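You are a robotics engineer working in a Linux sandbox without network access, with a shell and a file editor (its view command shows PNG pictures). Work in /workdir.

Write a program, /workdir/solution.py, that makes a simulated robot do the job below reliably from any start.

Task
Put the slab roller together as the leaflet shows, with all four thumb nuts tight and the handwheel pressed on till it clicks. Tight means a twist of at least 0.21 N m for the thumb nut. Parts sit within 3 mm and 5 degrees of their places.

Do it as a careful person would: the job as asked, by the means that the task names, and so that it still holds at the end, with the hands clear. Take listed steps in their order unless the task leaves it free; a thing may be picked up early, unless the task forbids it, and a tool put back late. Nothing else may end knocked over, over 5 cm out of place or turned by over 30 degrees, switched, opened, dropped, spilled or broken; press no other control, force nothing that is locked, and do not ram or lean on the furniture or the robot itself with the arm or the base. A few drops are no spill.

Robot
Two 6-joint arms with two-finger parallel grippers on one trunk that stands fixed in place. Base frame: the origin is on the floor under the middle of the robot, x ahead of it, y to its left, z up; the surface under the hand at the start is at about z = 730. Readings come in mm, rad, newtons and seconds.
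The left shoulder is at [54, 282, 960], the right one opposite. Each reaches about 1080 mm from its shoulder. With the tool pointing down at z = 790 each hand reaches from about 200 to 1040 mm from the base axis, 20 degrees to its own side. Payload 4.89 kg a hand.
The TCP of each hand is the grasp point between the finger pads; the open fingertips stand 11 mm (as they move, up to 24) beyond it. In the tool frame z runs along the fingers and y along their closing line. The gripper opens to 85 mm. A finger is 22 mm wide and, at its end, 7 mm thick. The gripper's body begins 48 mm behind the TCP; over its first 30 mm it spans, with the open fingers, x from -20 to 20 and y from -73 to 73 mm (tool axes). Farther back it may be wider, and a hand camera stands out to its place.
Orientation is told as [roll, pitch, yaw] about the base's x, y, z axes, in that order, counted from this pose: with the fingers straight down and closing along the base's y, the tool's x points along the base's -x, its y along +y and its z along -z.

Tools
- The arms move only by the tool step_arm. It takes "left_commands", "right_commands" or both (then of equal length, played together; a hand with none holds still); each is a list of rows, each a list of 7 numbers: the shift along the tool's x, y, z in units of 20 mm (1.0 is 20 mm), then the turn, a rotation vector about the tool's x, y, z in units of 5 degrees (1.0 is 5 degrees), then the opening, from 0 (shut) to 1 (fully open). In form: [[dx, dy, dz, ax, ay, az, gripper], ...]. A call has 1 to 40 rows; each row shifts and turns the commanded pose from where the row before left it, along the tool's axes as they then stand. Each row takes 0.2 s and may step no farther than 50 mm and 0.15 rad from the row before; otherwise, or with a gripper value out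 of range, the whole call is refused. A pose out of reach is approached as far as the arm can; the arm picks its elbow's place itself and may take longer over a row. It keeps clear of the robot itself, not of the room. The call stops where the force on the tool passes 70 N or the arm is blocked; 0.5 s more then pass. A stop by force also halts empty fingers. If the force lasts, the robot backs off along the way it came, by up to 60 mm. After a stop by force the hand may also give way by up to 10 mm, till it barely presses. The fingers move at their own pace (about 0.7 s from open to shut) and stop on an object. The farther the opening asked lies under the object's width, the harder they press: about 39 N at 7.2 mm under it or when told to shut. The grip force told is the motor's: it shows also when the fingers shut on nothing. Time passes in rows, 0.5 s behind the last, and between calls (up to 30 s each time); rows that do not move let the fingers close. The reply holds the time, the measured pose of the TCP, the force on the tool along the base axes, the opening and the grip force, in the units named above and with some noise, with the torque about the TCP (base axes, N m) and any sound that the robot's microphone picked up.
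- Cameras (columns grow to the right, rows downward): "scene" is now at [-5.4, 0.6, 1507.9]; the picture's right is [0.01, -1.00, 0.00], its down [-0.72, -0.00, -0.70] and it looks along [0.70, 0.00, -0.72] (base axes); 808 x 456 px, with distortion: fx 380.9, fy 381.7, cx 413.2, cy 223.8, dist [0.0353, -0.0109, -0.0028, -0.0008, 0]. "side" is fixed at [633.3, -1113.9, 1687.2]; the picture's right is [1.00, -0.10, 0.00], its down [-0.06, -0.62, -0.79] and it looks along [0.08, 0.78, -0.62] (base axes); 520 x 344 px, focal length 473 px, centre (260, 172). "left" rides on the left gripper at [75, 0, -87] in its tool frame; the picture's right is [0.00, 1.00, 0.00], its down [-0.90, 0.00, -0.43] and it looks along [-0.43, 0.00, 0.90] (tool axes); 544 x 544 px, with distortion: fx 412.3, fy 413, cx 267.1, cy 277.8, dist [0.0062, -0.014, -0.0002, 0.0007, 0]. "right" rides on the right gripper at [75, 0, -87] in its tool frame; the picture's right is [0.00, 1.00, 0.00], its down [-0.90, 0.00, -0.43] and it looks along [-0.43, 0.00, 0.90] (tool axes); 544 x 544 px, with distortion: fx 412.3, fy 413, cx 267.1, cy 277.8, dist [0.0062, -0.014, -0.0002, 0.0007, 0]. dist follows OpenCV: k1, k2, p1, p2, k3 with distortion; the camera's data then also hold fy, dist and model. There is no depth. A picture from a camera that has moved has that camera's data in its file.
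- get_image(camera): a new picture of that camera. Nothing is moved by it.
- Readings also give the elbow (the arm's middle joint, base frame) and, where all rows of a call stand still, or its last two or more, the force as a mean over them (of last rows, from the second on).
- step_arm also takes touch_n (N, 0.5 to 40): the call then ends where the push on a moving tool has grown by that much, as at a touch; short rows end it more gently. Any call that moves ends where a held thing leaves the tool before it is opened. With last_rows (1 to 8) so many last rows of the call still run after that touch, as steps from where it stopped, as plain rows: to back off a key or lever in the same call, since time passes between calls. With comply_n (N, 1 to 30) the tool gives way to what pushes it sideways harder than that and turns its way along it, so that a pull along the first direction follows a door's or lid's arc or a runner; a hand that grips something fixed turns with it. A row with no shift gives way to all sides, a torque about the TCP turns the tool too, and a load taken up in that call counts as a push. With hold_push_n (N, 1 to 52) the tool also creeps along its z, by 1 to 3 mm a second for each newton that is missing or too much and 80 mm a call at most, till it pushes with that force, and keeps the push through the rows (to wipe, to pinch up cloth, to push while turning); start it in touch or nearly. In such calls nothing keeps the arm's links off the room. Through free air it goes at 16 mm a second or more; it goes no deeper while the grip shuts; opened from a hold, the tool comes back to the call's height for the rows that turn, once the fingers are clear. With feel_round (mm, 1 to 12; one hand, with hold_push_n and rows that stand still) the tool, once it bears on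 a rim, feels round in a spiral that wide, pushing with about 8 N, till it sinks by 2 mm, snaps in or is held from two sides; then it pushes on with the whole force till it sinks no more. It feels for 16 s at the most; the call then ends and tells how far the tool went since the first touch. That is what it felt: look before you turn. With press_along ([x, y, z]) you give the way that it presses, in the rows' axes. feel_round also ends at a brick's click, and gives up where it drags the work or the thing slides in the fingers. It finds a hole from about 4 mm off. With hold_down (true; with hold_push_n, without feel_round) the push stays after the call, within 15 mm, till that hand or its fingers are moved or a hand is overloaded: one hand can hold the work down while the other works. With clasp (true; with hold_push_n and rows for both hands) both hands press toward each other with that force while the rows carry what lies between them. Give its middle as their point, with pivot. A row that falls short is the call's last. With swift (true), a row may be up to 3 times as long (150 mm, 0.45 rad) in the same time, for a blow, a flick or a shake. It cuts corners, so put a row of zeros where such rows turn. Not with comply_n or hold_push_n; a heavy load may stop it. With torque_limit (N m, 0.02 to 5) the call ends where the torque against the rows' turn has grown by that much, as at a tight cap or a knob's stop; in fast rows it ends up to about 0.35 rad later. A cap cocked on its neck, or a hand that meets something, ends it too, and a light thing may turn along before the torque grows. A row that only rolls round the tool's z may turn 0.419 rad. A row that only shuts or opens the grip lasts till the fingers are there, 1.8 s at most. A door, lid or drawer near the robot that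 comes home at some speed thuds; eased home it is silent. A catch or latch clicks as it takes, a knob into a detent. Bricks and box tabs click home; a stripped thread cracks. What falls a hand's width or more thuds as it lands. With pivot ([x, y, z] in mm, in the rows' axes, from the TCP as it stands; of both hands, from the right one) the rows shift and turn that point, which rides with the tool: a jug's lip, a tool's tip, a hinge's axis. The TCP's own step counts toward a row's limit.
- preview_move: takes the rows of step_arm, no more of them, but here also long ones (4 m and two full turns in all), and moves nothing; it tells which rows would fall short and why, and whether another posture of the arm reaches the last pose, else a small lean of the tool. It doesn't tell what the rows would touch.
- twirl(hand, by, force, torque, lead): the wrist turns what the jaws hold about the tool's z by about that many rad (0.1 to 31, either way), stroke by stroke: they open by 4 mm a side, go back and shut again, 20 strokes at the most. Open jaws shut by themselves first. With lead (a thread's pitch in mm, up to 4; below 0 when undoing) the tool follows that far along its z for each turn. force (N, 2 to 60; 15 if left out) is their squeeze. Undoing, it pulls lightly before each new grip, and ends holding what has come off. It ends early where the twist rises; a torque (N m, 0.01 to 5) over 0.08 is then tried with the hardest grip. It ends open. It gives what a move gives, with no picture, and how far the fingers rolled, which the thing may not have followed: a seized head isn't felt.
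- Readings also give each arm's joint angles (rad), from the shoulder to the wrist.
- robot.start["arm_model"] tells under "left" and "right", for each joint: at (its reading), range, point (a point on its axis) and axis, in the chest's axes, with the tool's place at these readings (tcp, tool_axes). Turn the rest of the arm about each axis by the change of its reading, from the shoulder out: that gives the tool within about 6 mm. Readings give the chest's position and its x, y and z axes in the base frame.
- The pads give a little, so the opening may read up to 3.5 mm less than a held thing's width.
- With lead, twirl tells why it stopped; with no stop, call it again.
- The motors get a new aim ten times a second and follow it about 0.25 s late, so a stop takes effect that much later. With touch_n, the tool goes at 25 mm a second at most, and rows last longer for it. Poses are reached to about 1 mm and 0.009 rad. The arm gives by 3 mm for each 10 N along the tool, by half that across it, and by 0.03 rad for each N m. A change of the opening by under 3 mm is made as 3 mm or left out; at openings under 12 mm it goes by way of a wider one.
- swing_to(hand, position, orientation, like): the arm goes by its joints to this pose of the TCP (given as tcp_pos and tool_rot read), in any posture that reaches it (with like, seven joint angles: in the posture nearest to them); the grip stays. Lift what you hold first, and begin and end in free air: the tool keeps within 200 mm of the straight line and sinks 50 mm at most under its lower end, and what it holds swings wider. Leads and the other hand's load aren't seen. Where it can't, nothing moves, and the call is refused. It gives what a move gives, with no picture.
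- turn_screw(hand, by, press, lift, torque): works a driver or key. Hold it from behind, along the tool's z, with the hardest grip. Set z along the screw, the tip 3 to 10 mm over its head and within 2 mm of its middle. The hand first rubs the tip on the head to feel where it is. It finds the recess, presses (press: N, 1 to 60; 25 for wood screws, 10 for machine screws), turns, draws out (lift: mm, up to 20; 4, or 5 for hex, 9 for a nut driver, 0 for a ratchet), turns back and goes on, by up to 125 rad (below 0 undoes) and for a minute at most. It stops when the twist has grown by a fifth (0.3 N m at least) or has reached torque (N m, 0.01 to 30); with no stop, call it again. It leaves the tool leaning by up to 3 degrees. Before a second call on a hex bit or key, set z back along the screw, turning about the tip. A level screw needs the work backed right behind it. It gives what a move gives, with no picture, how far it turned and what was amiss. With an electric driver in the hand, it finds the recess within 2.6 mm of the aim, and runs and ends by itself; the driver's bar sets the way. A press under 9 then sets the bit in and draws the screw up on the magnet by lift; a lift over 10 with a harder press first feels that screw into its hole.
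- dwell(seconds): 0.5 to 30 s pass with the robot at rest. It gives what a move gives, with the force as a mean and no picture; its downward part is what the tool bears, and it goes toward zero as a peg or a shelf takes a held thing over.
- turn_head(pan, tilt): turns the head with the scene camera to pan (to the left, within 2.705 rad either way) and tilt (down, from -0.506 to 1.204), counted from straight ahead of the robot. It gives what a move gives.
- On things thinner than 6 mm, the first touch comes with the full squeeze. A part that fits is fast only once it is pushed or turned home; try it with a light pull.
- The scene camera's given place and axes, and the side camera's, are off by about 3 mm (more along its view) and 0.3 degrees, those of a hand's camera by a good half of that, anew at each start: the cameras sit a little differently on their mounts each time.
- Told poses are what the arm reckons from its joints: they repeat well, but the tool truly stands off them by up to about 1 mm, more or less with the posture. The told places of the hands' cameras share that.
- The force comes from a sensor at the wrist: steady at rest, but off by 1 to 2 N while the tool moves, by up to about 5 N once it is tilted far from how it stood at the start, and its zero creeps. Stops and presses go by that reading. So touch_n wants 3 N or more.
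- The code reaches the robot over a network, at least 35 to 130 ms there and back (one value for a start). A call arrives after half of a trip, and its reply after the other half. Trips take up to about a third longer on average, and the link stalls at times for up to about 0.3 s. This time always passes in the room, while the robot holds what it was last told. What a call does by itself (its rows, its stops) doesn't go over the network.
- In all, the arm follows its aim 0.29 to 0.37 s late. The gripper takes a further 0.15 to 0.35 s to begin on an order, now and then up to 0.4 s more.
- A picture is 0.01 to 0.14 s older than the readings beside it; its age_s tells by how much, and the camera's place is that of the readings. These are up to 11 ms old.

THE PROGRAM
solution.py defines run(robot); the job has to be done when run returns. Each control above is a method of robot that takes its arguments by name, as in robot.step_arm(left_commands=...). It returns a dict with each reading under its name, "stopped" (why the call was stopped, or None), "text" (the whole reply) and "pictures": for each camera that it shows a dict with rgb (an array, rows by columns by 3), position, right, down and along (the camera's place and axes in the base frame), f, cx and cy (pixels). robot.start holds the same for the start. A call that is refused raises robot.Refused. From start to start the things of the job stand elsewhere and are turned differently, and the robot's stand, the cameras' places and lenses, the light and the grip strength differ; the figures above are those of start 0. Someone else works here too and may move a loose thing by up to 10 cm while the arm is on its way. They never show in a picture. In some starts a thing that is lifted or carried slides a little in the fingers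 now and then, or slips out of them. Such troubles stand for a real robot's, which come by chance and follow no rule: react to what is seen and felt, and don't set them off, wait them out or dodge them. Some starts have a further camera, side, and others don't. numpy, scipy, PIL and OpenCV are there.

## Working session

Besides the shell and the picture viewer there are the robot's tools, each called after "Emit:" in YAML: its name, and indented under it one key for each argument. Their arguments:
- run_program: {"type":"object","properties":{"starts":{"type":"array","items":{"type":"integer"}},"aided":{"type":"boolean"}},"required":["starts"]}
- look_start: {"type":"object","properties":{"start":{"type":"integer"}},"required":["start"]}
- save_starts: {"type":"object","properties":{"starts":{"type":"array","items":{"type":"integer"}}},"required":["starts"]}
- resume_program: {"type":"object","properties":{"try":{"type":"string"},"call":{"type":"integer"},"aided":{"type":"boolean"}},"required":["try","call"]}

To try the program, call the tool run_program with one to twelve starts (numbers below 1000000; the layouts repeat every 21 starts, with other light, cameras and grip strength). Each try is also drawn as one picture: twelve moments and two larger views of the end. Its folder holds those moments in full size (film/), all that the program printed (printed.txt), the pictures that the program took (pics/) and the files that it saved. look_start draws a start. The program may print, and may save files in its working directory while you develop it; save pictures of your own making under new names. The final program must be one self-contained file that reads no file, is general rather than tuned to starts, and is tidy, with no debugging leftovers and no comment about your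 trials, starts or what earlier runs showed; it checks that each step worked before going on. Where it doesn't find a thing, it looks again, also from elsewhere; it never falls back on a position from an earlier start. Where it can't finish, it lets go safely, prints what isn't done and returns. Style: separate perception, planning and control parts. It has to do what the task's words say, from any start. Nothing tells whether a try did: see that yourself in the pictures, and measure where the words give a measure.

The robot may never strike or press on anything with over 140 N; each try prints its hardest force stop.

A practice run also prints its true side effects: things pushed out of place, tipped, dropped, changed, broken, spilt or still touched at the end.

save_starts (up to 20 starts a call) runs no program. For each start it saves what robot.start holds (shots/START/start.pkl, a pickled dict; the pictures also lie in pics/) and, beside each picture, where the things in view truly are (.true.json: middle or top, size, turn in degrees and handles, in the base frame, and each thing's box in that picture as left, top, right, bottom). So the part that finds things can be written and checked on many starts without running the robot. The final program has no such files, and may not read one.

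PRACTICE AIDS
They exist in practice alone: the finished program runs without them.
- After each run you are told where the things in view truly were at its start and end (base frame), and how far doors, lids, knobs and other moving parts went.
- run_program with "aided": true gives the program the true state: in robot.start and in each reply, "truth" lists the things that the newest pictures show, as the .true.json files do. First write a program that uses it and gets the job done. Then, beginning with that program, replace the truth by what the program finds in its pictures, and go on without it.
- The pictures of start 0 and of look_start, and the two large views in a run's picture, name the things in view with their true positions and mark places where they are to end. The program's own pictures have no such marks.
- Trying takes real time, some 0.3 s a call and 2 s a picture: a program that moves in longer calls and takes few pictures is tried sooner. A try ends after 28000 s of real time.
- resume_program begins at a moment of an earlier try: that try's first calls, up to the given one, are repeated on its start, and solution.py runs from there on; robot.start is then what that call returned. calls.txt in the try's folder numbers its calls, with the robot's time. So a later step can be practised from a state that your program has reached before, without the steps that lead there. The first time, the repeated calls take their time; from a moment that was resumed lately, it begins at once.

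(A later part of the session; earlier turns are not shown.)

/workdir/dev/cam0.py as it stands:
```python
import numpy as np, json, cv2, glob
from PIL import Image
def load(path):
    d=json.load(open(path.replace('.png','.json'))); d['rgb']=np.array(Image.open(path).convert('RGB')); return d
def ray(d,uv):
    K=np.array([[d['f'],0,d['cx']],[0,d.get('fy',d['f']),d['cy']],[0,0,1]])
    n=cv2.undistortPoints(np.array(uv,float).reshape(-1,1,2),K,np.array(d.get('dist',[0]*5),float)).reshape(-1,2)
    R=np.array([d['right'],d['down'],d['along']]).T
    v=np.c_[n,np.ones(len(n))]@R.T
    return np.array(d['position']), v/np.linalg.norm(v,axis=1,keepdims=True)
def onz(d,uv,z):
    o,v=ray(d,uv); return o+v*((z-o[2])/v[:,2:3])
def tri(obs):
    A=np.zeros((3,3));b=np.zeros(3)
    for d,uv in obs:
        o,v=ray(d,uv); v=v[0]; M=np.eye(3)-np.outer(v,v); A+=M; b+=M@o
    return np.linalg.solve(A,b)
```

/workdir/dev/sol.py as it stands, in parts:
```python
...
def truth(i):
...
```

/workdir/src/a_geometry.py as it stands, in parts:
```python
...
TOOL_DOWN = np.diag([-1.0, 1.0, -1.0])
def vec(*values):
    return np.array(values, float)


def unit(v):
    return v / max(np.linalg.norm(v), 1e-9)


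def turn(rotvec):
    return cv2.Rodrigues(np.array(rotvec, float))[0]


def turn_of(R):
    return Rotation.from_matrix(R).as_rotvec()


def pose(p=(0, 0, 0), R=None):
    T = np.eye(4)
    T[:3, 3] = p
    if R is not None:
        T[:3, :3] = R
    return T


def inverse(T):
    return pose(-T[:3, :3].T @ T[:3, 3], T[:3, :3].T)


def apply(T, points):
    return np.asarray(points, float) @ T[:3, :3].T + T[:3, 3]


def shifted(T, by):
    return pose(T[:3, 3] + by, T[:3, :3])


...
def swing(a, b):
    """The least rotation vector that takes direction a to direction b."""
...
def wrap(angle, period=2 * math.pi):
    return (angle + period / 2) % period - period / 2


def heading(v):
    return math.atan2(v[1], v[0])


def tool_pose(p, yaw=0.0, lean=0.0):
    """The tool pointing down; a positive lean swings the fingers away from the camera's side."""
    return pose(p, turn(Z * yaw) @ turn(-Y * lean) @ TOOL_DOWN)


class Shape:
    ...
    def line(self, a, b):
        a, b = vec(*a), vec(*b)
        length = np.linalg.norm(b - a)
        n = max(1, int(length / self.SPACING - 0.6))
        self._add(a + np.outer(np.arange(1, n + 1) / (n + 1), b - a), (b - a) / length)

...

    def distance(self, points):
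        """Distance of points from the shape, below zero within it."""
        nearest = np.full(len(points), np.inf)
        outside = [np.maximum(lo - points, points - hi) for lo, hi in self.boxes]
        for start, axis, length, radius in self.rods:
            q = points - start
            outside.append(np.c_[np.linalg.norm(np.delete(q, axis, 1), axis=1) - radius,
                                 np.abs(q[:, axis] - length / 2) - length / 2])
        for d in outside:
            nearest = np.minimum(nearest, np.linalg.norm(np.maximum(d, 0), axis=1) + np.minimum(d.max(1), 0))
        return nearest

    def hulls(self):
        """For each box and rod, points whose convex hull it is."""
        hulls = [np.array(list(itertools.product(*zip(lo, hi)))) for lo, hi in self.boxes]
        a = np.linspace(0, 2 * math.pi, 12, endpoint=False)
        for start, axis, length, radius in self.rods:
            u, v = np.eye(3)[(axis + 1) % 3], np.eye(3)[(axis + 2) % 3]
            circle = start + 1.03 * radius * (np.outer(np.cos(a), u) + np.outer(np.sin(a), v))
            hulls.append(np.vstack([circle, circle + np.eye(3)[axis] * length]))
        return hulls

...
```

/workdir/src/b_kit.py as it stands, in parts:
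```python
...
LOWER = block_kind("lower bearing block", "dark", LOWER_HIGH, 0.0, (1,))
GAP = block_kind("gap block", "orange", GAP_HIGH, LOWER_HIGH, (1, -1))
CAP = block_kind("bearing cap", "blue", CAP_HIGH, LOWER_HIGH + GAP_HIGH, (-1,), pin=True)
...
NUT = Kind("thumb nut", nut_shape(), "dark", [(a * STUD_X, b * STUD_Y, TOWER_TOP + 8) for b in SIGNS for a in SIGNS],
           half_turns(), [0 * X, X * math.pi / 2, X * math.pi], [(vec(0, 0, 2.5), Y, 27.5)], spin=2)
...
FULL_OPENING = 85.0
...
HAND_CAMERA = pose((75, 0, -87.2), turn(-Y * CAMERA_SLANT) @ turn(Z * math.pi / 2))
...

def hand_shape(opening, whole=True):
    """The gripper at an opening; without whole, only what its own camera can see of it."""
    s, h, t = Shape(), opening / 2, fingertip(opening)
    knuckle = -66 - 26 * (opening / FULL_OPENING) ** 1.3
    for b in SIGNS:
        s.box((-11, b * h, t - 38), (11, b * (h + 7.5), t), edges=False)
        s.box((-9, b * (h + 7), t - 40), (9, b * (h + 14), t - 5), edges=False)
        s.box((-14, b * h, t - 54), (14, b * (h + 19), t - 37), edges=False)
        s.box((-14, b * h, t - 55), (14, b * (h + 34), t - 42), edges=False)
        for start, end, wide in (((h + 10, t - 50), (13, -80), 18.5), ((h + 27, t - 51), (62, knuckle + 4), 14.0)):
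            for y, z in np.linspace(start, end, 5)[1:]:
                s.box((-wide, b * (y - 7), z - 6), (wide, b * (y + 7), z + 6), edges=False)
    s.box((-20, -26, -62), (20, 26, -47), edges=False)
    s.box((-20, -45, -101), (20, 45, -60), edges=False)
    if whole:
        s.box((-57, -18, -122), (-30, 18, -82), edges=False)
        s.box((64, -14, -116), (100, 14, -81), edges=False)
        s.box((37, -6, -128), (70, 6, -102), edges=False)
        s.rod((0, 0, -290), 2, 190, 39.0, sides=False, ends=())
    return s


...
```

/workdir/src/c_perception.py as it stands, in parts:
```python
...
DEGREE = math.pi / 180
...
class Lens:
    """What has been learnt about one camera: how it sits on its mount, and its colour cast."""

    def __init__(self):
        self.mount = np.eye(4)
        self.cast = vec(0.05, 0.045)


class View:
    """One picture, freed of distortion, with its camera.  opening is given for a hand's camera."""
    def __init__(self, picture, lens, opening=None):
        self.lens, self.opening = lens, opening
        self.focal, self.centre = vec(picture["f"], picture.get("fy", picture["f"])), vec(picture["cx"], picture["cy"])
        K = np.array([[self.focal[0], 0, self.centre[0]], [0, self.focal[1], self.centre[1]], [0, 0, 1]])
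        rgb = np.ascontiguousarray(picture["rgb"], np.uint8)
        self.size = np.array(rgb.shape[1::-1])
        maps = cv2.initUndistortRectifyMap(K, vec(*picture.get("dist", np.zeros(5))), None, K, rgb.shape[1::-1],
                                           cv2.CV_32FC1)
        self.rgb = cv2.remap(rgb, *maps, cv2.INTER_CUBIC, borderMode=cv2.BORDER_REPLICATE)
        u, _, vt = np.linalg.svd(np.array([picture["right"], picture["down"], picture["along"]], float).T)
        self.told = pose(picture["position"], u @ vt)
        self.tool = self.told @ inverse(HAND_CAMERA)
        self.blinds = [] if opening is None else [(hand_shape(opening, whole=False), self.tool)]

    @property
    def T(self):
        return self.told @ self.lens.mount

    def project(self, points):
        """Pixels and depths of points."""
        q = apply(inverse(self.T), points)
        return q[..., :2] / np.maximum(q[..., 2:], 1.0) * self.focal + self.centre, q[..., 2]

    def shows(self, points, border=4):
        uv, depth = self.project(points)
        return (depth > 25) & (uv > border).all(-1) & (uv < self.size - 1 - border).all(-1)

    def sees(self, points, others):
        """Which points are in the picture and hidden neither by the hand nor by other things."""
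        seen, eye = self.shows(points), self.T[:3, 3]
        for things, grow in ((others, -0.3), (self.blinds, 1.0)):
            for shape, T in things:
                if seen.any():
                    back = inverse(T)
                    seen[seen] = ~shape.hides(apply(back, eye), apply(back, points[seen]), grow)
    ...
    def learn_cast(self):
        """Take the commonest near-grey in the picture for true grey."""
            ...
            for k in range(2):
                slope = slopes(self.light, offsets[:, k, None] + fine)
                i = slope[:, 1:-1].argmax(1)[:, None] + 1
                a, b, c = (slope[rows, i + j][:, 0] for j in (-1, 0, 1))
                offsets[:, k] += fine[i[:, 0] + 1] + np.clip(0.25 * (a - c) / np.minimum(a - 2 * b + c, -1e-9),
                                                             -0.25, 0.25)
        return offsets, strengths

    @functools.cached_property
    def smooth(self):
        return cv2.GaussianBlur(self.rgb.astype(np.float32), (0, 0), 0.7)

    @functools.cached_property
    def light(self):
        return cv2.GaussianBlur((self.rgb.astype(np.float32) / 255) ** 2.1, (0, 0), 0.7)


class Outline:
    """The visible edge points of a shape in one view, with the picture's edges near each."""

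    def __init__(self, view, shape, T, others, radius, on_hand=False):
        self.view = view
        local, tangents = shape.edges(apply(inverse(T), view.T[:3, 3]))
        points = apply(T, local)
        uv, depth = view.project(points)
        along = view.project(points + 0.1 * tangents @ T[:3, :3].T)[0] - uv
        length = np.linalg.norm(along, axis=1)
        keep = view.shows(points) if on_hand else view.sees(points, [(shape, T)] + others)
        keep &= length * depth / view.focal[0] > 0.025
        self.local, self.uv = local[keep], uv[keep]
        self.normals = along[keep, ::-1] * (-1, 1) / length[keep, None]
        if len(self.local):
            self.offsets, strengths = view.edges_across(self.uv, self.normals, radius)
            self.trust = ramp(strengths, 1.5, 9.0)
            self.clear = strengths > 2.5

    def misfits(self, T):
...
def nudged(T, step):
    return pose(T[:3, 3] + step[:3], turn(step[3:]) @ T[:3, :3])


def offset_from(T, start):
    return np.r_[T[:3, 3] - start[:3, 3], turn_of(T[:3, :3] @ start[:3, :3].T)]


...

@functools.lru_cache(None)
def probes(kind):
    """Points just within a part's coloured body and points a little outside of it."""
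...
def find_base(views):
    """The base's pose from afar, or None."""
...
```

```bash
cd /workdir/dev; python3 - <<'E'
from sol import *
for i in range(20):
    tr,b=truth(i); o=[]
    for k,T,t in tr:
        c=vec(*t['centre'])-b
        if k is NUT: o.append(f"N({c[0]:.0f},{c[1]:.0f},{c[2]:.0f} t{t['tilt']})")
        elif k in (LOWER,GAP,CAP) and (t['tilt'] or c[0]>110 or c[0]<-185): o.append(f"{k.name[:3]}({c[0]:.0f},{c[1]:.0f},{c[2]:.0f} y{t['yaw']:.0f} t{t['tilt']})")
    print(i,b[:2].round(),' '.join(o))
E
cat colstat.py | head -20; ls ../runs/004_start1 ../runs/005_start14 ../runs/003_start1 | tr '\n' ' '
```

```text
0 [758. -37.] gap(-186,91,11 y157 t0) bea(127,390,11 y9 t0) N(50,-178,-6 t0) N(41,-262,-6 t0) N(165,56,-14 t57)
1 [658.  63.] bea(-194,231,11 y-170 t0) N(202,-85,-18 t0) N(115,-313,-6 t0) N(166,-178,-15 t24)
2 [658. -87.] N(50,-178,-6 t0) N(167,-233,-16 t25) N(176,-8,-18 t0)
3 [658. -37.] N(186,-144,-18 t0) N(145,-298,-6 t0) N(115,-212,-6 t0)
4 [ 658. -137.] low(-186,102,2 y-153 t0) N(188,-154,-18 t0) N(46,-272,-6 t0) N(58,-217,-6 t0)
5 [708. -87.] N(176,-101,-18 t0) N(35,-303,-6 t0) N(177,82,-18 t0)
6 [758. -87.] N(176,10,-18 t0) N(183,-288,-18 t0) N(208,-108,-18 t0)
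7 [658.  13.] N(181,-202,-18 t0) N(80,-300,-6 t0) N(191,-104,-18 t0)
8 [ 758. -137.] low(-187,115,2 y21 t0) N(201,-183,-18 t0) N(107,-284,-6 t0) N(197,-130,-18 t0)
9 [658.  13.] gap(-187,-52,11 y-145 t0) gap(121,390,11 y-40 t0) N(127,-174,-6 t0) N(178,-261,-18 t0) N(185,-156,-18 t0)
10 [658. -87.] gap(-189,1,11 y-27 t0) N(165,92,-14 t51) N(59,-294,-6 t0) N(152,-147,-6 t0)
11 [758.  13.] bea(132,346,11 y173 t0) N(170,-19,-18 t0) N(166,-318,-12 t90) N(47,-184,-6 t0)
12 [808.  13.] gap(-194,228,11 y6 t0) gap(115,402,11 y-136 t0) N(197,68,-18 t0) N(115,-306,-6 t0) N(185,-183,-18 t0)
13 [ 658. -137.] N(166,-153,-15 t26) N(197,-281,-18 t0) N(202,-62,-18 t0)
14 [608.  13.] low(-192,156,2 y-8 t0) N(191,-8,-18 t0) N(166,-288,-14 t49) N(171,-201,-13 t90)
15 [658. -87.] bea(117,402,11 y41 t0) N(144,-173,-6 t0) N(171,-279,-13 t90) N(181,-37,-18 t0)
16 [708. -37.] bea(-193,353,11 y-14 t0) N(188,-155,-18 t0) N(65,-240,-6 t0) N(167,-215,-16 t24)
17 [658. -87.] N(89,-182,-6 t0) N(92,-302,-6 t0) N(174,-90,-18 t0)
18 [708.  13.] N(180,29,-18 t0) N(172,-237,-18 t0) N(172,-78,-18 t0)
19 [608.  13.] low(-193,122,2 y-8 t0) bea(133,348,11 y-153 t0) N(175,-124,-18 t0) N(89,-311,-6 t0) N(201,-71,-18 t0)
from geofit import *
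exec(open('/workdir/src/b_kit.py').read())
SH={'lower bearing block':block_shape(32,(1,)),'gap block':block_shape(51,(1,-1)),'bearing cap':block_shape(39.7,(-1,),True),'plain roller':roller_shape(22.5,79,6,103,103),'driven roller':roller_shape(22.5,79,6,103,144),'feed roller':roller_shape(13,60,4,74,74),'guard bar':guard_shape(),'thumb nut':nut_shape()}
def truth(i):
    seen={}
    for f in sorted(glob.glob(f'/workdir/shots/{i}/pics/*.true.json')):
        for t in json.load(open(f))['things']: seen[(t['name'],tuple(t['centre']))]=t
    out=[]
    for (n,c),t in seen.items():
        c=vec(*c); R=np.eye(3)
        if 'block' in n or 'cap' in n or 'guard' in n: R=turn(Z*math.radians(t['yaw']+90))
        if 'cap' in n: c[2]=762
        if 'driven' in n: c[1]+=20.5
        out.append((n,pose(c,R),t))
    b=[T for n,T,t in out if n=='plain roller'][0][:3,3]+(149,259.7,-8)
    return out,b
if __name__=='__main__':
  import collections
  S=collections.defaultdict(list)
  for i in range(20):
../runs/003_start1: calls.txt film film.png pics printed.txt solution.py  ../runs/004_start1: calls.txt film film.png pics printed.txt solution.py  ../runs/005_start14: calls.txt film film.png grip.pkl pics printed.txt solution.py 
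```

```bash
cd /workdir; python3 - <<'E'
p='src/a_geometry.py'; s=open(p).read()
i=s.index('    def distance(self, points):'); j=s.index('    def hulls(self):')
s=s[:i]+'''    @functools.cached_property
    def spans(self):
        """The middles and half sizes of the boxes."""
        lo, hi = np.array(self.boxes, np.float32).reshape(-1, 2, 3).transpose(1, 0, 2)
        return (lo + hi) / 2, (hi - lo) / 2

    @functools.cached_property
    def corners(self):
        return np.vstack(self.hulls())

    def distance(self, points):
        """Distance of points from the shape, below zero within it."""
        def depth(d):
            out = np.maximum(d, 0)
            return np.sqrt((out * out).sum(0)) + np.minimum(d.max(0), 0)

        nearest = np.full(len(points), np.inf)
        if self.boxes:
            middles, halves = self.spans
            q = points.T.astype(np.float32)[:, None]
            nearest = depth(np.abs(q - middles.T[..., None]) - halves.T[..., None]).min(0)
        for start, axis, length, radius in self.rods:
            q = points - start
            nearest = np.minimum(nearest, depth(np.array([np.hypot(q[:, axis - 1], q[:, axis - 2]) - radius,
                                                          np.abs(q[:, axis] - length / 2) - length / 2])))
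        return nearest

'''+s[j:]
open(p,'w').write(s)
p='src/c_perception.py'; s=open(p).read()
s=s.replace('''"""What has been learnt about one camera: how it sits on its mount, and its colour cast."""

    def __init__(self):
        self.mount = np.eye(4)
''','''"""What has been learnt about one camera: how it sits on its mount, its arm's error, its colour cast."""

    def __init__(self):
        self.mount = np.eye(4)
        self.offset = np.zeros(3)
''')
s=s.replace('''        self.tool = self.told @ inverse(HAND_CAMERA)
        self.blinds = [] if opening is None else [(hand_shape(opening, whole=False), self.tool)]

    @property
    def T(self):
        return self.told @ self.lens.mount
''','''
    @property
    def T(self):
        return shifted(self.told @ self.lens.mount, self.lens.offset)

    @property
    def tool(self):
        return shifted(self.told @ inverse(HAND_CAMERA), self.lens.offset)

    @property
    def blinds(self):
        return [] if self.opening is None else [(hand_shape(round(self.opening), whole=False), self.tool)]
''')
open(p,'w').write(s)
p='src/b_kit.py'; s=open(p).read()
s=s.replace('def hand_shape(','@functools.lru_cache(None)\ndef hand_shape(')
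open(p,'w').write(s)
E
cat > src/f_control.py <<'E'
# =====================================================================================
# Control.
# =====================================================================================

FAST, GENTLE, SLOW = 45.0, 16.0, 5.0


class Trouble(Exception):
    """A step did not work out."""


class Arm:
    """One arm.  It keeps track of the commanded pose, since the rows count from there."""

    def __init__(self, robot, side):
        self.robot, self.side, self.sign = robot, side, 1 if side == "left" else -1
        self.kinematics = Kinematics(robot.start, side)
        self.lens, self.bias = Lens(), np.zeros(3)
        self.read(robot.start)
        self.aim, self.grip = self.tcp, min(self.opening, FULL_OPENING)

    def read(self, reply):
        self.reply, self.stopped = reply, reply["stopped"]
        self.told = pose(reply[f"{self.side}_tcp_pos"],
                         Rotation.from_euler("xyz", reply[f"{self.side}_tool_rot"]).as_matrix() @ TOOL_DOWN)
        self.force, self.torque = vec(*reply[f"{self.side}_wrist_force"]), vec(*reply[f"{self.side}_torque"])
        self.opening, self.joints = reply[f"{self.side}_opening"], vec(*reply[f"{self.side}_joint angles"])

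    @property
    def tcp(self):
        return shifted(self.told, self.bias)

    def heard(self, sound):
        return any(line.startswith("heard") and sound in line for line in self.reply["text"].splitlines())

    def look(self):
        view = View(self.robot.get_image(camera=self.side)["pictures"][self.side], self.lens, self.opening)
        change = view.tool[:3, 3] - self.tcp[:3, 3]
        self.bias, self.aim = self.bias + change, shifted(self.aim, change)
        return view

    def play(self, poses, **options):
        """Step through the poses, one row each; tells whether all rows ran."""
        for first in range(0, len(poses), 40):
            ahead = poses[first:first + 40]
            steps = [inverse(A) @ B for A, B in zip([self.aim] + ahead, ahead)]
            rows = [[*(step[:3, 3] / 20).tolist(), *(turn_of(step[:3, :3]) / (5 * DEGREE)).tolist(),
                     float(self.grip / FULL_OPENING)] for step in steps]
            self.read(self.robot.step_arm(**{f"{self.side}_commands": rows}, **options))
            if "comply_n" in options or (self.stopped and "row's line" not in self.stopped):
                self.aim = self.tcp
            elif "hold_push_n" in options:
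                self.aim = pose(self.tcp[:3, 3], ahead[-1][:3, :3])
            elif self.stopped:
                self.aim = nearest_on([self.aim] + ahead, self.tcp[:3, 3])
            else:
                self.aim = ahead[-1]
            if self.stopped:
                return False
        return True

    def move(self, *goals, speed=FAST, **options):
        poses = []
        for goal in goals:
            poses += between(poses[-1] if poses else self.aim, goal, speed)
        return self.play(poses, **options)

    def push(self, by, speed=SLOW, **options):
        return self.move(shifted(self.aim, by), speed=speed, **options)

    def jaws(self, opening):
        self.grip = float(np.clip(opening, 0, FULL_OPENING))
        return self.play([self.aim])

    def command(self, name, **arguments):
        self.read(getattr(self.robot, name)(hand=self.side, **arguments))
        self.aim = self.tcp


E
cat > src/e_planning.py <<'E'
# =====================================================================================
# Planning.
# =====================================================================================


class Kinematics:
    """An arm's joints, to tell beforehand which poses it reaches and where its wrist then is."""

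    def __init__(self, start, side):
        model = start["arm_model"][side]
        chest = pose(start["chest position"], np.transpose(start["chest axes"]))
        self.moving = [i for i, (low, high) in enumerate(model["range"]) if high > low]
        self.home, self.limits = np.array(model["at"])[self.moving], np.array(model["range"])[self.moving]
        self.points = apply(chest, np.array(model["point"])[self.moving])
        self.axes = np.array([unit(chest[:3, :3] @ model["axis"][i]) for i in self.moving])
        self.tool = chest @ pose(model["tcp"], Rotation.from_matrix(np.transpose(model["tool_axes"])).as_matrix())

    def forward(self, joints):
        """The tool's pose, and a point and the direction of each joint's axis."""
        R, p, points, axes = np.eye(3), np.zeros(3), [], []
        for point, axis, angle in zip(self.points, self.axes, joints - self.home):
            points.append(R @ point + p)
            axes.append(R @ axis)
            R = R @ turn(axis * angle)
            p = points[-1] - R @ point
        return pose(p, R) @ self.tool, np.array(points), np.array(axes)

    def solve(self, T):
        """The joints for a pose, in the posture that the arm started in, or None."""
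        joints = self.home.copy()
        for _ in range(25):
            now, points, axes = self.forward(joints)
            roll = heading((now[:3, :3].T @ turn(swing(T[:3, 2], now[:3, 2])) @ T[:3, 0]))
            error = np.r_[(T[:3, 3] - now[:3, 3]) / 300, swing(now[:3, 2], T[:3, 2])]
            if np.abs(error).max() < 0.002:
                joints[-1] = wrap(joints[-1] + roll * np.sign(axes[-1] @ now[:3, 2]))
                room = np.minimum(joints - self.limits[:, 0], self.limits[:, 1] - joints)
                return joints if room.min() > 0.06 and room[2] > 0.3 and math.sin(joints[4]) > 0.3 else None
            J = np.c_[np.cross(axes, now[:3, 3] - points) / 300, axes].T
            step = J.T @ np.linalg.solve(J @ J.T + 1e-3 * np.eye(6), error)
            joints += step * min(1.0, 0.5 / np.abs(step).max())
        return None


def between(A, B, speed, roll=None):
    """Poses on the straight way to B, a row apart; roll is about how far the tool is to spin on it."""
    tip = swing(A[:3, 2], B[:3, 2])
    spin = heading(A[:3, :3].T @ turn(-tip) @ B[:3, 0])
    if roll is not None:
        spin = roll + wrap(spin - roll)
    turning = abs(spin) + np.linalg.norm(tip)
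    count = max(1, math.ceil(np.linalg.norm(B[:3, 3] - A[:3, 3]) / speed - 1e-6), math.ceil(turning / 0.145))
    return [pose(A[:3, 3] + s * (B[:3, 3] - A[:3, 3]), turn(tip * s) @ A[:3, :3] @ turn(Z * spin * s))
            for s in np.arange(1, count + 1) / count]


def nearest_on(poses, point):
    """The pose on a path that lies nearest to a point."""
    options = []
    for A, B in zip(poses, poses[1:]):
        way = B[:3, 3] - A[:3, 3]
        s = np.clip((point - A[:3, 3]) @ way / max(way @ way, 1e-9), 0, 1)
        options.append(nudged(A, s * offset_from(B, A)))
    return min(options, key=lambda T: np.linalg.norm(T[:3, 3] - point))


def look_pose(target, yaw, distance, lean=0.0):
    """The tool's pose whose camera has the target in the middle of its picture."""
    T = tool_pose((0, 0, 0), yaw, lean)
    return shifted(T, target - apply(T @ HAND_CAMERA, Z * distance))


E
cat > dev/x_survey.py <<'E'
def run(robot):
    arms=[Arm(robot,s) for s in ('left','right')]
    scene=Lens()
    v=View(robot.start['pictures']['scene'],scene); v.learn_cast(); B=find_base([v])
    def park(a): a.move(tool_pose((380,a.sign*540,1080)))
    for a in arms: a.move(shifted(a.aim,Z*max(0,1080-a.aim[2,3]))); park(a)
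    robot.get_image(camera='scene')
    for a in arms:
        for tg,yaw,d in (((-10,290,-14),0,480),((40,0,0),-90,430),((0,300,-14),50,430)):
            T=look_pose(apply(B,vec(*tg)*(1,a.sign,1)),a.sign*yaw*DEGREE,d)
            q=a.kinematics.solve(T)
            a.move(T); a.look(); print(a.side,q is not None and (q-a.joints[a.kinematics.moving]).round(3),a.stopped,(a.tcp-T)[:3,3].round(1),a.bias.round(1))
        park(a)
E
cat src/[a-f]_*.py dev/x_survey.py > solution.py; python3 -c "import solution"
```

```text
(no output)
```

Emit:
run_program:
  starts: [12,14,0,11]

```text
start 12: the program ran to its end; ended at 36 s after 19 calls; force stops 0; side effects: none; picture: runs/007_start12/film.png
truly, at the start (base frame, mm): lower bearing block middle [711.0, 261.0, 758.0], turned 93.0 degrees; lower bearing block middle [825.0, 193.0, 758.0], turned -148.0 degrees; gap block middle [614.0, 241.0, 767.0], turned 6.0 degrees; gap block middle [923.0, 415.0, 767.0], turned -136.0 degrees; bearing cap middle [696.0, 212.0, 767.0], turned 90.0 degrees; bearing cap middle [833.0, 279.0, 767.0], turned -90.0 degrees; plain roller middle [659.0, -247.0, 764.0], turned 180.0 degrees; driven roller middle [734.0, -267.0, 764.0], turned 180.0 degrees; feed roller middle [664.0, 387.0, 755.0], turned 180.0 degrees; feed roller middle [726.0, 387.0, 755.0], turned 180.0 degrees; feed roller middle [788.0, 387.0, 755.0], turned 180.0 degrees; feed roller middle [850.0, 387.0, 755.0], turned 180.0 degrees; guard bar middle [800.0, -255.0, 748.0], turned -90.0 degrees; thumb nut middle [1005.0, 81.0, 738.0], turned -125.0 degrees; thumb nut middle [923.0, -293.0, 750.0], turned 127.0 degrees; thumb nut middle [993.0, -170.0, 738.0], turned 55.0 degrees
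truly, at the end (base frame, mm): lower bearing block middle [711.0, 261.0, 758.0], turned 93.0 degrees; lower bearing block middle [825.0, 193.0, 758.0], turned -148.0 degrees; gap block middle [614.0, 241.0, 767.0], turned 6.0 degrees; gap block middle [923.0, 415.0, 767.0], turned -136.0 degrees; bearing cap middle [696.0, 212.0, 767.0], turned 90.0 degrees; bearing cap middle [833.0, 279.0, 767.0], turned -90.0 degrees; plain roller middle [659.0, -247.0, 764.0], turned 180.0 degrees; driven roller middle [734.0, -267.0, 764.0], turned 180.0 degrees; feed roller middle [664.0, 387.0, 755.0], turned 180.0 degrees; feed roller middle [726.0, 387.0, 755.0], turned 180.0 degrees; feed roller middle [788.0, 387.0, 755.0], turned 180.0 degrees; feed roller middle [850.0, 387.0, 755.0], turned 180.0 degrees; guard bar middle [800.0, -255.0, 748.0], turned -90.0 degrees; thumb nut middle [1005.0, 81.0, 738.0], turned -125.0 degrees; thumb nut middle [923.0, -293.0, 750.0], turned 127.0 degrees; thumb nut middle [993.0, -170.0, 738.0], turned 55.0 degrees
left [-0.002  0.     0.002  0.002 -0.002 -0.003] None [-1.1 -1.3 -0.4] [-0.4 -0.7 -0.2]
left False None [-0.1  0.3  0. ] [-0.5 -0.5 -0.3]
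left [-0.    -0.001  0.001 -0.002 -0.002 -0.   ] None [-0.1 -0.3 -0.7] [-0.7 -0.8 -0.1]
right [ 0.001  0.    -0.001 -0.001 -0.     0.001] None [ 0.  -0.1 -0.4] [ 0.2  0.2 -0.1]
right False None [-4.7 -4.7 -0.5] [0.1 0.3 0.1]
right [-0.002  0.023 -0.042 -0.024 -0.    -0.038] None [-8.5  0.2 -2.1] [ 0.4  0.5 -0.1]

start 14: the program ran to its end; ended at 32 s after 19 calls; force stops 0; side effects: none; picture: runs/007_start14/film.png
truly, at the start (base frame, mm): lower bearing block middle [416.0, 169.0, 758.0], turned -8.0 degrees; lower bearing block middle [633.0, 173.0, 758.0], turned -90.0 degrees; gap block middle [498.0, 226.0, 767.0], turned -90.0 degrees; gap block middle [633.0, 226.0, 767.0], turned -90.0 degrees; bearing cap middle [444.0, 25.0, 767.0], turned 179.0 degrees; bearing cap middle [707.0, 394.0, 767.0], turned 11.0 degrees; plain roller middle [459.0, -247.0, 764.0], turned -180.0 degrees; driven roller middle [534.0, -267.0, 764.0], turned -180.0 degrees; feed roller middle [464.0, 387.0, 755.0], turned -180.0 degrees; feed roller middle [526.0, 387.0, 755.0], turned -180.0 degrees; feed roller middle [588.0, 387.0, 755.0], turned -180.0 degrees; feed roller middle [650.0, 387.0, 755.0], turned -180.0 degrees; guard bar middle [600.0, -255.0, 748.0], turned -90.0 degrees; thumb nut middle [799.0, 5.0, 738.0], turned -27.0 degrees; thumb nut middle [774.0, -275.0, 742.0], turned -26.0 degrees; thumb nut middle [779.0, -188.0, 743.0], turned -90.0 degrees
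truly, at the end (base frame, mm): lower bearing block middle [416.0, 169.0, 758.0], turned -8.0 degrees; lower bearing block middle [633.0, 173.0, 758.0], turned -90.0 degrees; gap block middle [498.0, 226.0, 767.0], turned -90.0 degrees; gap block middle [633.0, 226.0, 767.0], turned -90.0 degrees; bearing cap middle [444.0, 25.0, 767.0], turned 179.0 degrees; bearing cap middle [707.0, 394.0, 767.0], turned 11.0 degrees; plain roller middle [459.0, -247.0, 764.0], turned -180.0 degrees; driven roller middle [534.0, -267.0, 764.0], turned -180.0 degrees; feed roller middle [464.0, 387.0, 755.0], turned -180.0 degrees; feed roller middle [526.0, 387.0, 755.0], turned -180.0 degrees; feed roller middle [588.0, 387.0, 755.0], turned -180.0 degrees; feed roller middle [650.0, 387.0, 755.0], turned -180.0 degrees; guard bar middle [600.0, -255.0, 748.0], turned -90.0 degrees; thumb nut middle [799.0, 5.0, 738.0], turned -27.0 degrees; thumb nut middle [774.0, -275.0, 742.0], turned -26.0 degrees; thumb nut middle [779.0, -188.0, 743.0], turned -90.0 degrees
left [-0.003 -0.004  0.003  0.002 -0.003 -0.004] None [ 0.1 -0.9 -0. ] [-0.6 -0.4 -0.2]
left [ 0.    -0.005  0.006  0.006 -0.002  0.002] None [ 0.9 -0.2 -0.8] [-0.5 -0.  -0.7]
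left [ 0.     0.001  0.    -0.003 -0.     0.002] None [-0.3  0.1  0.8] [-1.  -0.4  0.1]
right [-0.003 -0.002  0.003  0.001 -0.002 -0.   ] None [0.3 0.4 0.4] [ 0.1 -0.3  0. ]
right [-0.002 -0.002  0.006  0.009 -0.     0.002] None [0.5 0.3 0.8] [0.8 0.1 0.1]
right [ 0.001  0.003 -0.003 -0.003  0.004  0.   ] None [-0.1  0.1  1. ] [ 0.4  0.3 -0.3]

start 0: the program ran to its end; ended at 35 s after 19 calls; force stops 0; side effects: none; picture: runs/007_start0/film.png
truly, at the start (base frame, mm): lower bearing block middle [667.0, 105.0, 758.0], turned 89.0 degrees; lower bearing block middle [783.0, 123.0, 758.0], turned -90.0 degrees; gap block middle [648.0, 176.0, 767.0], turned -90.0 degrees; gap block middle [572.0, 54.0, 767.0], turned 157.0 degrees; bearing cap middle [885.0, 353.0, 767.0], turned 9.0 degrees; bearing cap middle [783.0, 229.0, 767.0], turned -90.0 degrees; plain roller middle [609.0, -297.0, 764.0], turned 180.0 degrees; driven roller middle [684.0, -317.0, 764.0], turned 180.0 degrees; feed roller middle [614.0, 337.0, 755.0], turned 180.0 degrees; feed roller middle [676.0, 337.0, 755.0], turned 180.0 degrees; feed roller middle [738.0, 337.0, 755.0], turned 180.0 degrees; feed roller middle [800.0, 337.0, 755.0], turned 180.0 degrees; guard bar middle [750.0, -305.0, 748.0], turned -90.0 degrees; thumb nut middle [808.0, -215.0, 750.0], turned 90.0 degrees; thumb nut middle [799.0, -299.0, 750.0], turned 57.0 degrees; thumb nut middle [923.0, 19.0, 742.0], turned 70.0 degrees
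truly, at the end (base frame, mm): lower bearing block middle [667.0, 105.0, 758.0], turned 89.0 degrees; lower bearing block middle [783.0, 123.0, 758.0], turned -90.0 degrees; gap block middle [648.0, 176.0, 767.0], turned -90.0 degrees; gap block middle [572.0, 54.0, 767.0], turned 157.0 degrees; bearing cap middle [885.0, 353.0, 767.0], turned 9.0 degrees; bearing cap middle [783.0, 229.0, 767.0], turned -90.0 degrees; plain roller middle [609.0, -297.0, 764.0], turned 180.0 degrees; driven roller middle [684.0, -317.0, 764.0], turned 180.0 degrees; feed roller middle [614.0, 337.0, 755.0], turned 180.0 degrees; feed roller middle [676.0, 337.0, 755.0], turned 180.0 degrees; feed roller middle [738.0, 337.0, 755.0], turned 180.0 degrees; feed roller middle [800.0, 337.0, 755.0], turned 180.0 degrees; guard bar middle [750.0, -305.0, 748.0], turned -90.0 degrees; thumb nut middle [808.0, -215.0, 750.0], turned 90.0 degrees; thumb nut middle [799.0, -299.0, 750.0], turned 57.0 degrees; thumb nut middle [923.0, 19.0, 742.0], turned 70.0 degrees
left [-0.     0.001  0.001  0.001 -0.    -0.001] None [-0.7 -0.6  0.4] [-0.8 -0.9  0. ]
left [-0.    -0.007  0.013  0.01  -0.002  0.   ] None [0.1 0.2 0.6] [-0.7 -0.5 -0.1]
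left [ 0.001  0.     0.001 -0.003  0.004  0.004] None [ 0.  -1.4  0.9] [-0.4 -0.6 -0. ]
right [-0.001  0.001 -0.001  0.002 -0.002 -0.001] None [-0.1  0.4 -0. ] [ 0.5  0.4 -0.1]
right [-0.001  0.002 -0.004 -0.003 -0.003  0.001] None [0.2 0.2 0.2] [0.5 0.4 0.3]
right [ 0.002  0.005 -0.009 -0.008 -0.    -0.001] None [-0.4 -0.6 -0.4] [0.6 0.3 0. ]

start 11: the program ran to its end; ended at 34 s after 19 calls; force stops 0; side effects: none; picture: runs/007_start11/film.png
truly, at the start (base frame, mm): lower bearing block middle [582.0, 152.0, 758.0], turned 9.0 degrees; lower bearing block middle [783.0, 173.0, 758.0], turned -90.0 degrees; gap block middle [648.0, 226.0, 767.0], turned -90.0 degrees; gap block middle [783.0, 226.0, 767.0], turned -90.0 degrees; bearing cap middle [648.0, 279.0, 767.0], turned -90.0 degrees; bearing cap middle [890.0, 359.0, 767.0], turned 173.0 degrees; plain roller middle [609.0, -247.0, 764.0], turned 180.0 degrees; driven roller middle [684.0, -267.0, 764.0], turned 180.0 degrees; feed roller middle [614.0, 387.0, 755.0], turned 180.0 degrees; feed roller middle [676.0, 387.0, 755.0], turned 180.0 degrees; feed roller middle [738.0, 387.0, 755.0], turned 180.0 degrees; feed roller middle [800.0, 387.0, 755.0], turned 180.0 degrees; guard bar middle [750.0, -255.0, 748.0], turned -90.0 degrees; thumb nut middle [928.0, -6.0, 738.0], turned -50.0 degrees; thumb nut middle [924.0, -305.0, 744.0], turned 53.0 degrees; thumb nut middle [805.0, -171.0, 750.0], turned 146.0 degrees
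truly, at the end (base frame, mm): lower bearing block middle [582.0, 152.0, 758.0], turned 9.0 degrees; lower bearing block middle [783.0, 173.0, 758.0], turned -90.0 degrees; gap block middle [648.0, 226.0, 767.0], turned -90.0 degrees; gap block middle [783.0, 226.0, 767.0], turned -90.0 degrees; bearing cap middle [648.0, 279.0, 767.0], turned -90.0 degrees; bearing cap middle [890.0, 359.0, 767.0], turned 173.0 degrees; plain roller middle [609.0, -247.0, 764.0], turned 180.0 degrees; driven roller middle [684.0, -267.0, 764.0], turned 180.0 degrees; feed roller middle [614.0, 387.0, 755.0], turned 180.0 degrees; feed roller middle [676.0, 387.0, 755.0], turned 180.0 degrees; feed roller middle [738.0, 387.0, 755.0], turned 180.0 degrees; feed roller middle [800.0, 387.0, 755.0], turned 180.0 degrees; guard bar middle [750.0, -255.0, 748.0], turned -90.0 degrees; thumb nut middle [928.0, -6.0, 738.0], turned -50.0 degrees; thumb nut middle [924.0, -305.0, 744.0], turned 53.0 degrees; thumb nut middle [805.0, -171.0, 750.0], turned 146.0 degrees
left [-0.002 -0.003  0.004  0.001 -0.003 -0.002] None [ 0.7 -0.8 -0.3] [-0.1 -0.4 -0.1]
left [-0.     0.001 -0.002 -0.005 -0.002 -0.   ] None [-0.4 -0.7 -0.7] [-0.6 -0.8 -0.2]
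left [-0.001 -0.003  0.003 -0.002 -0.    -0.   ] None [ 1.  -0.6 -0.5] [-0.6 -0.8 -0.3]
right [ 0.002  0.001 -0.001  0.    -0.     0.002] None [ 0.5 -0.9  0.8] [ 0.6  0.5 -0. ]
right [ 0.002  0.002 -0.005 -0.001 -0.     0.002] None [-0.2 -1.7  0.1] [0.1 0.3 0.3]
right [ 0.     0.001 -0.005 -0.007 -0.002  0.   ] None [ 0.4 -0.1 -0.4] [0.4 0.5 0.2]
```

```bash
ls /workdir/runs
```

```text
002_start1
003_start1
004_start1
005_start14
006_start1
007_start0
007_start11
007_start12
007_start14
```

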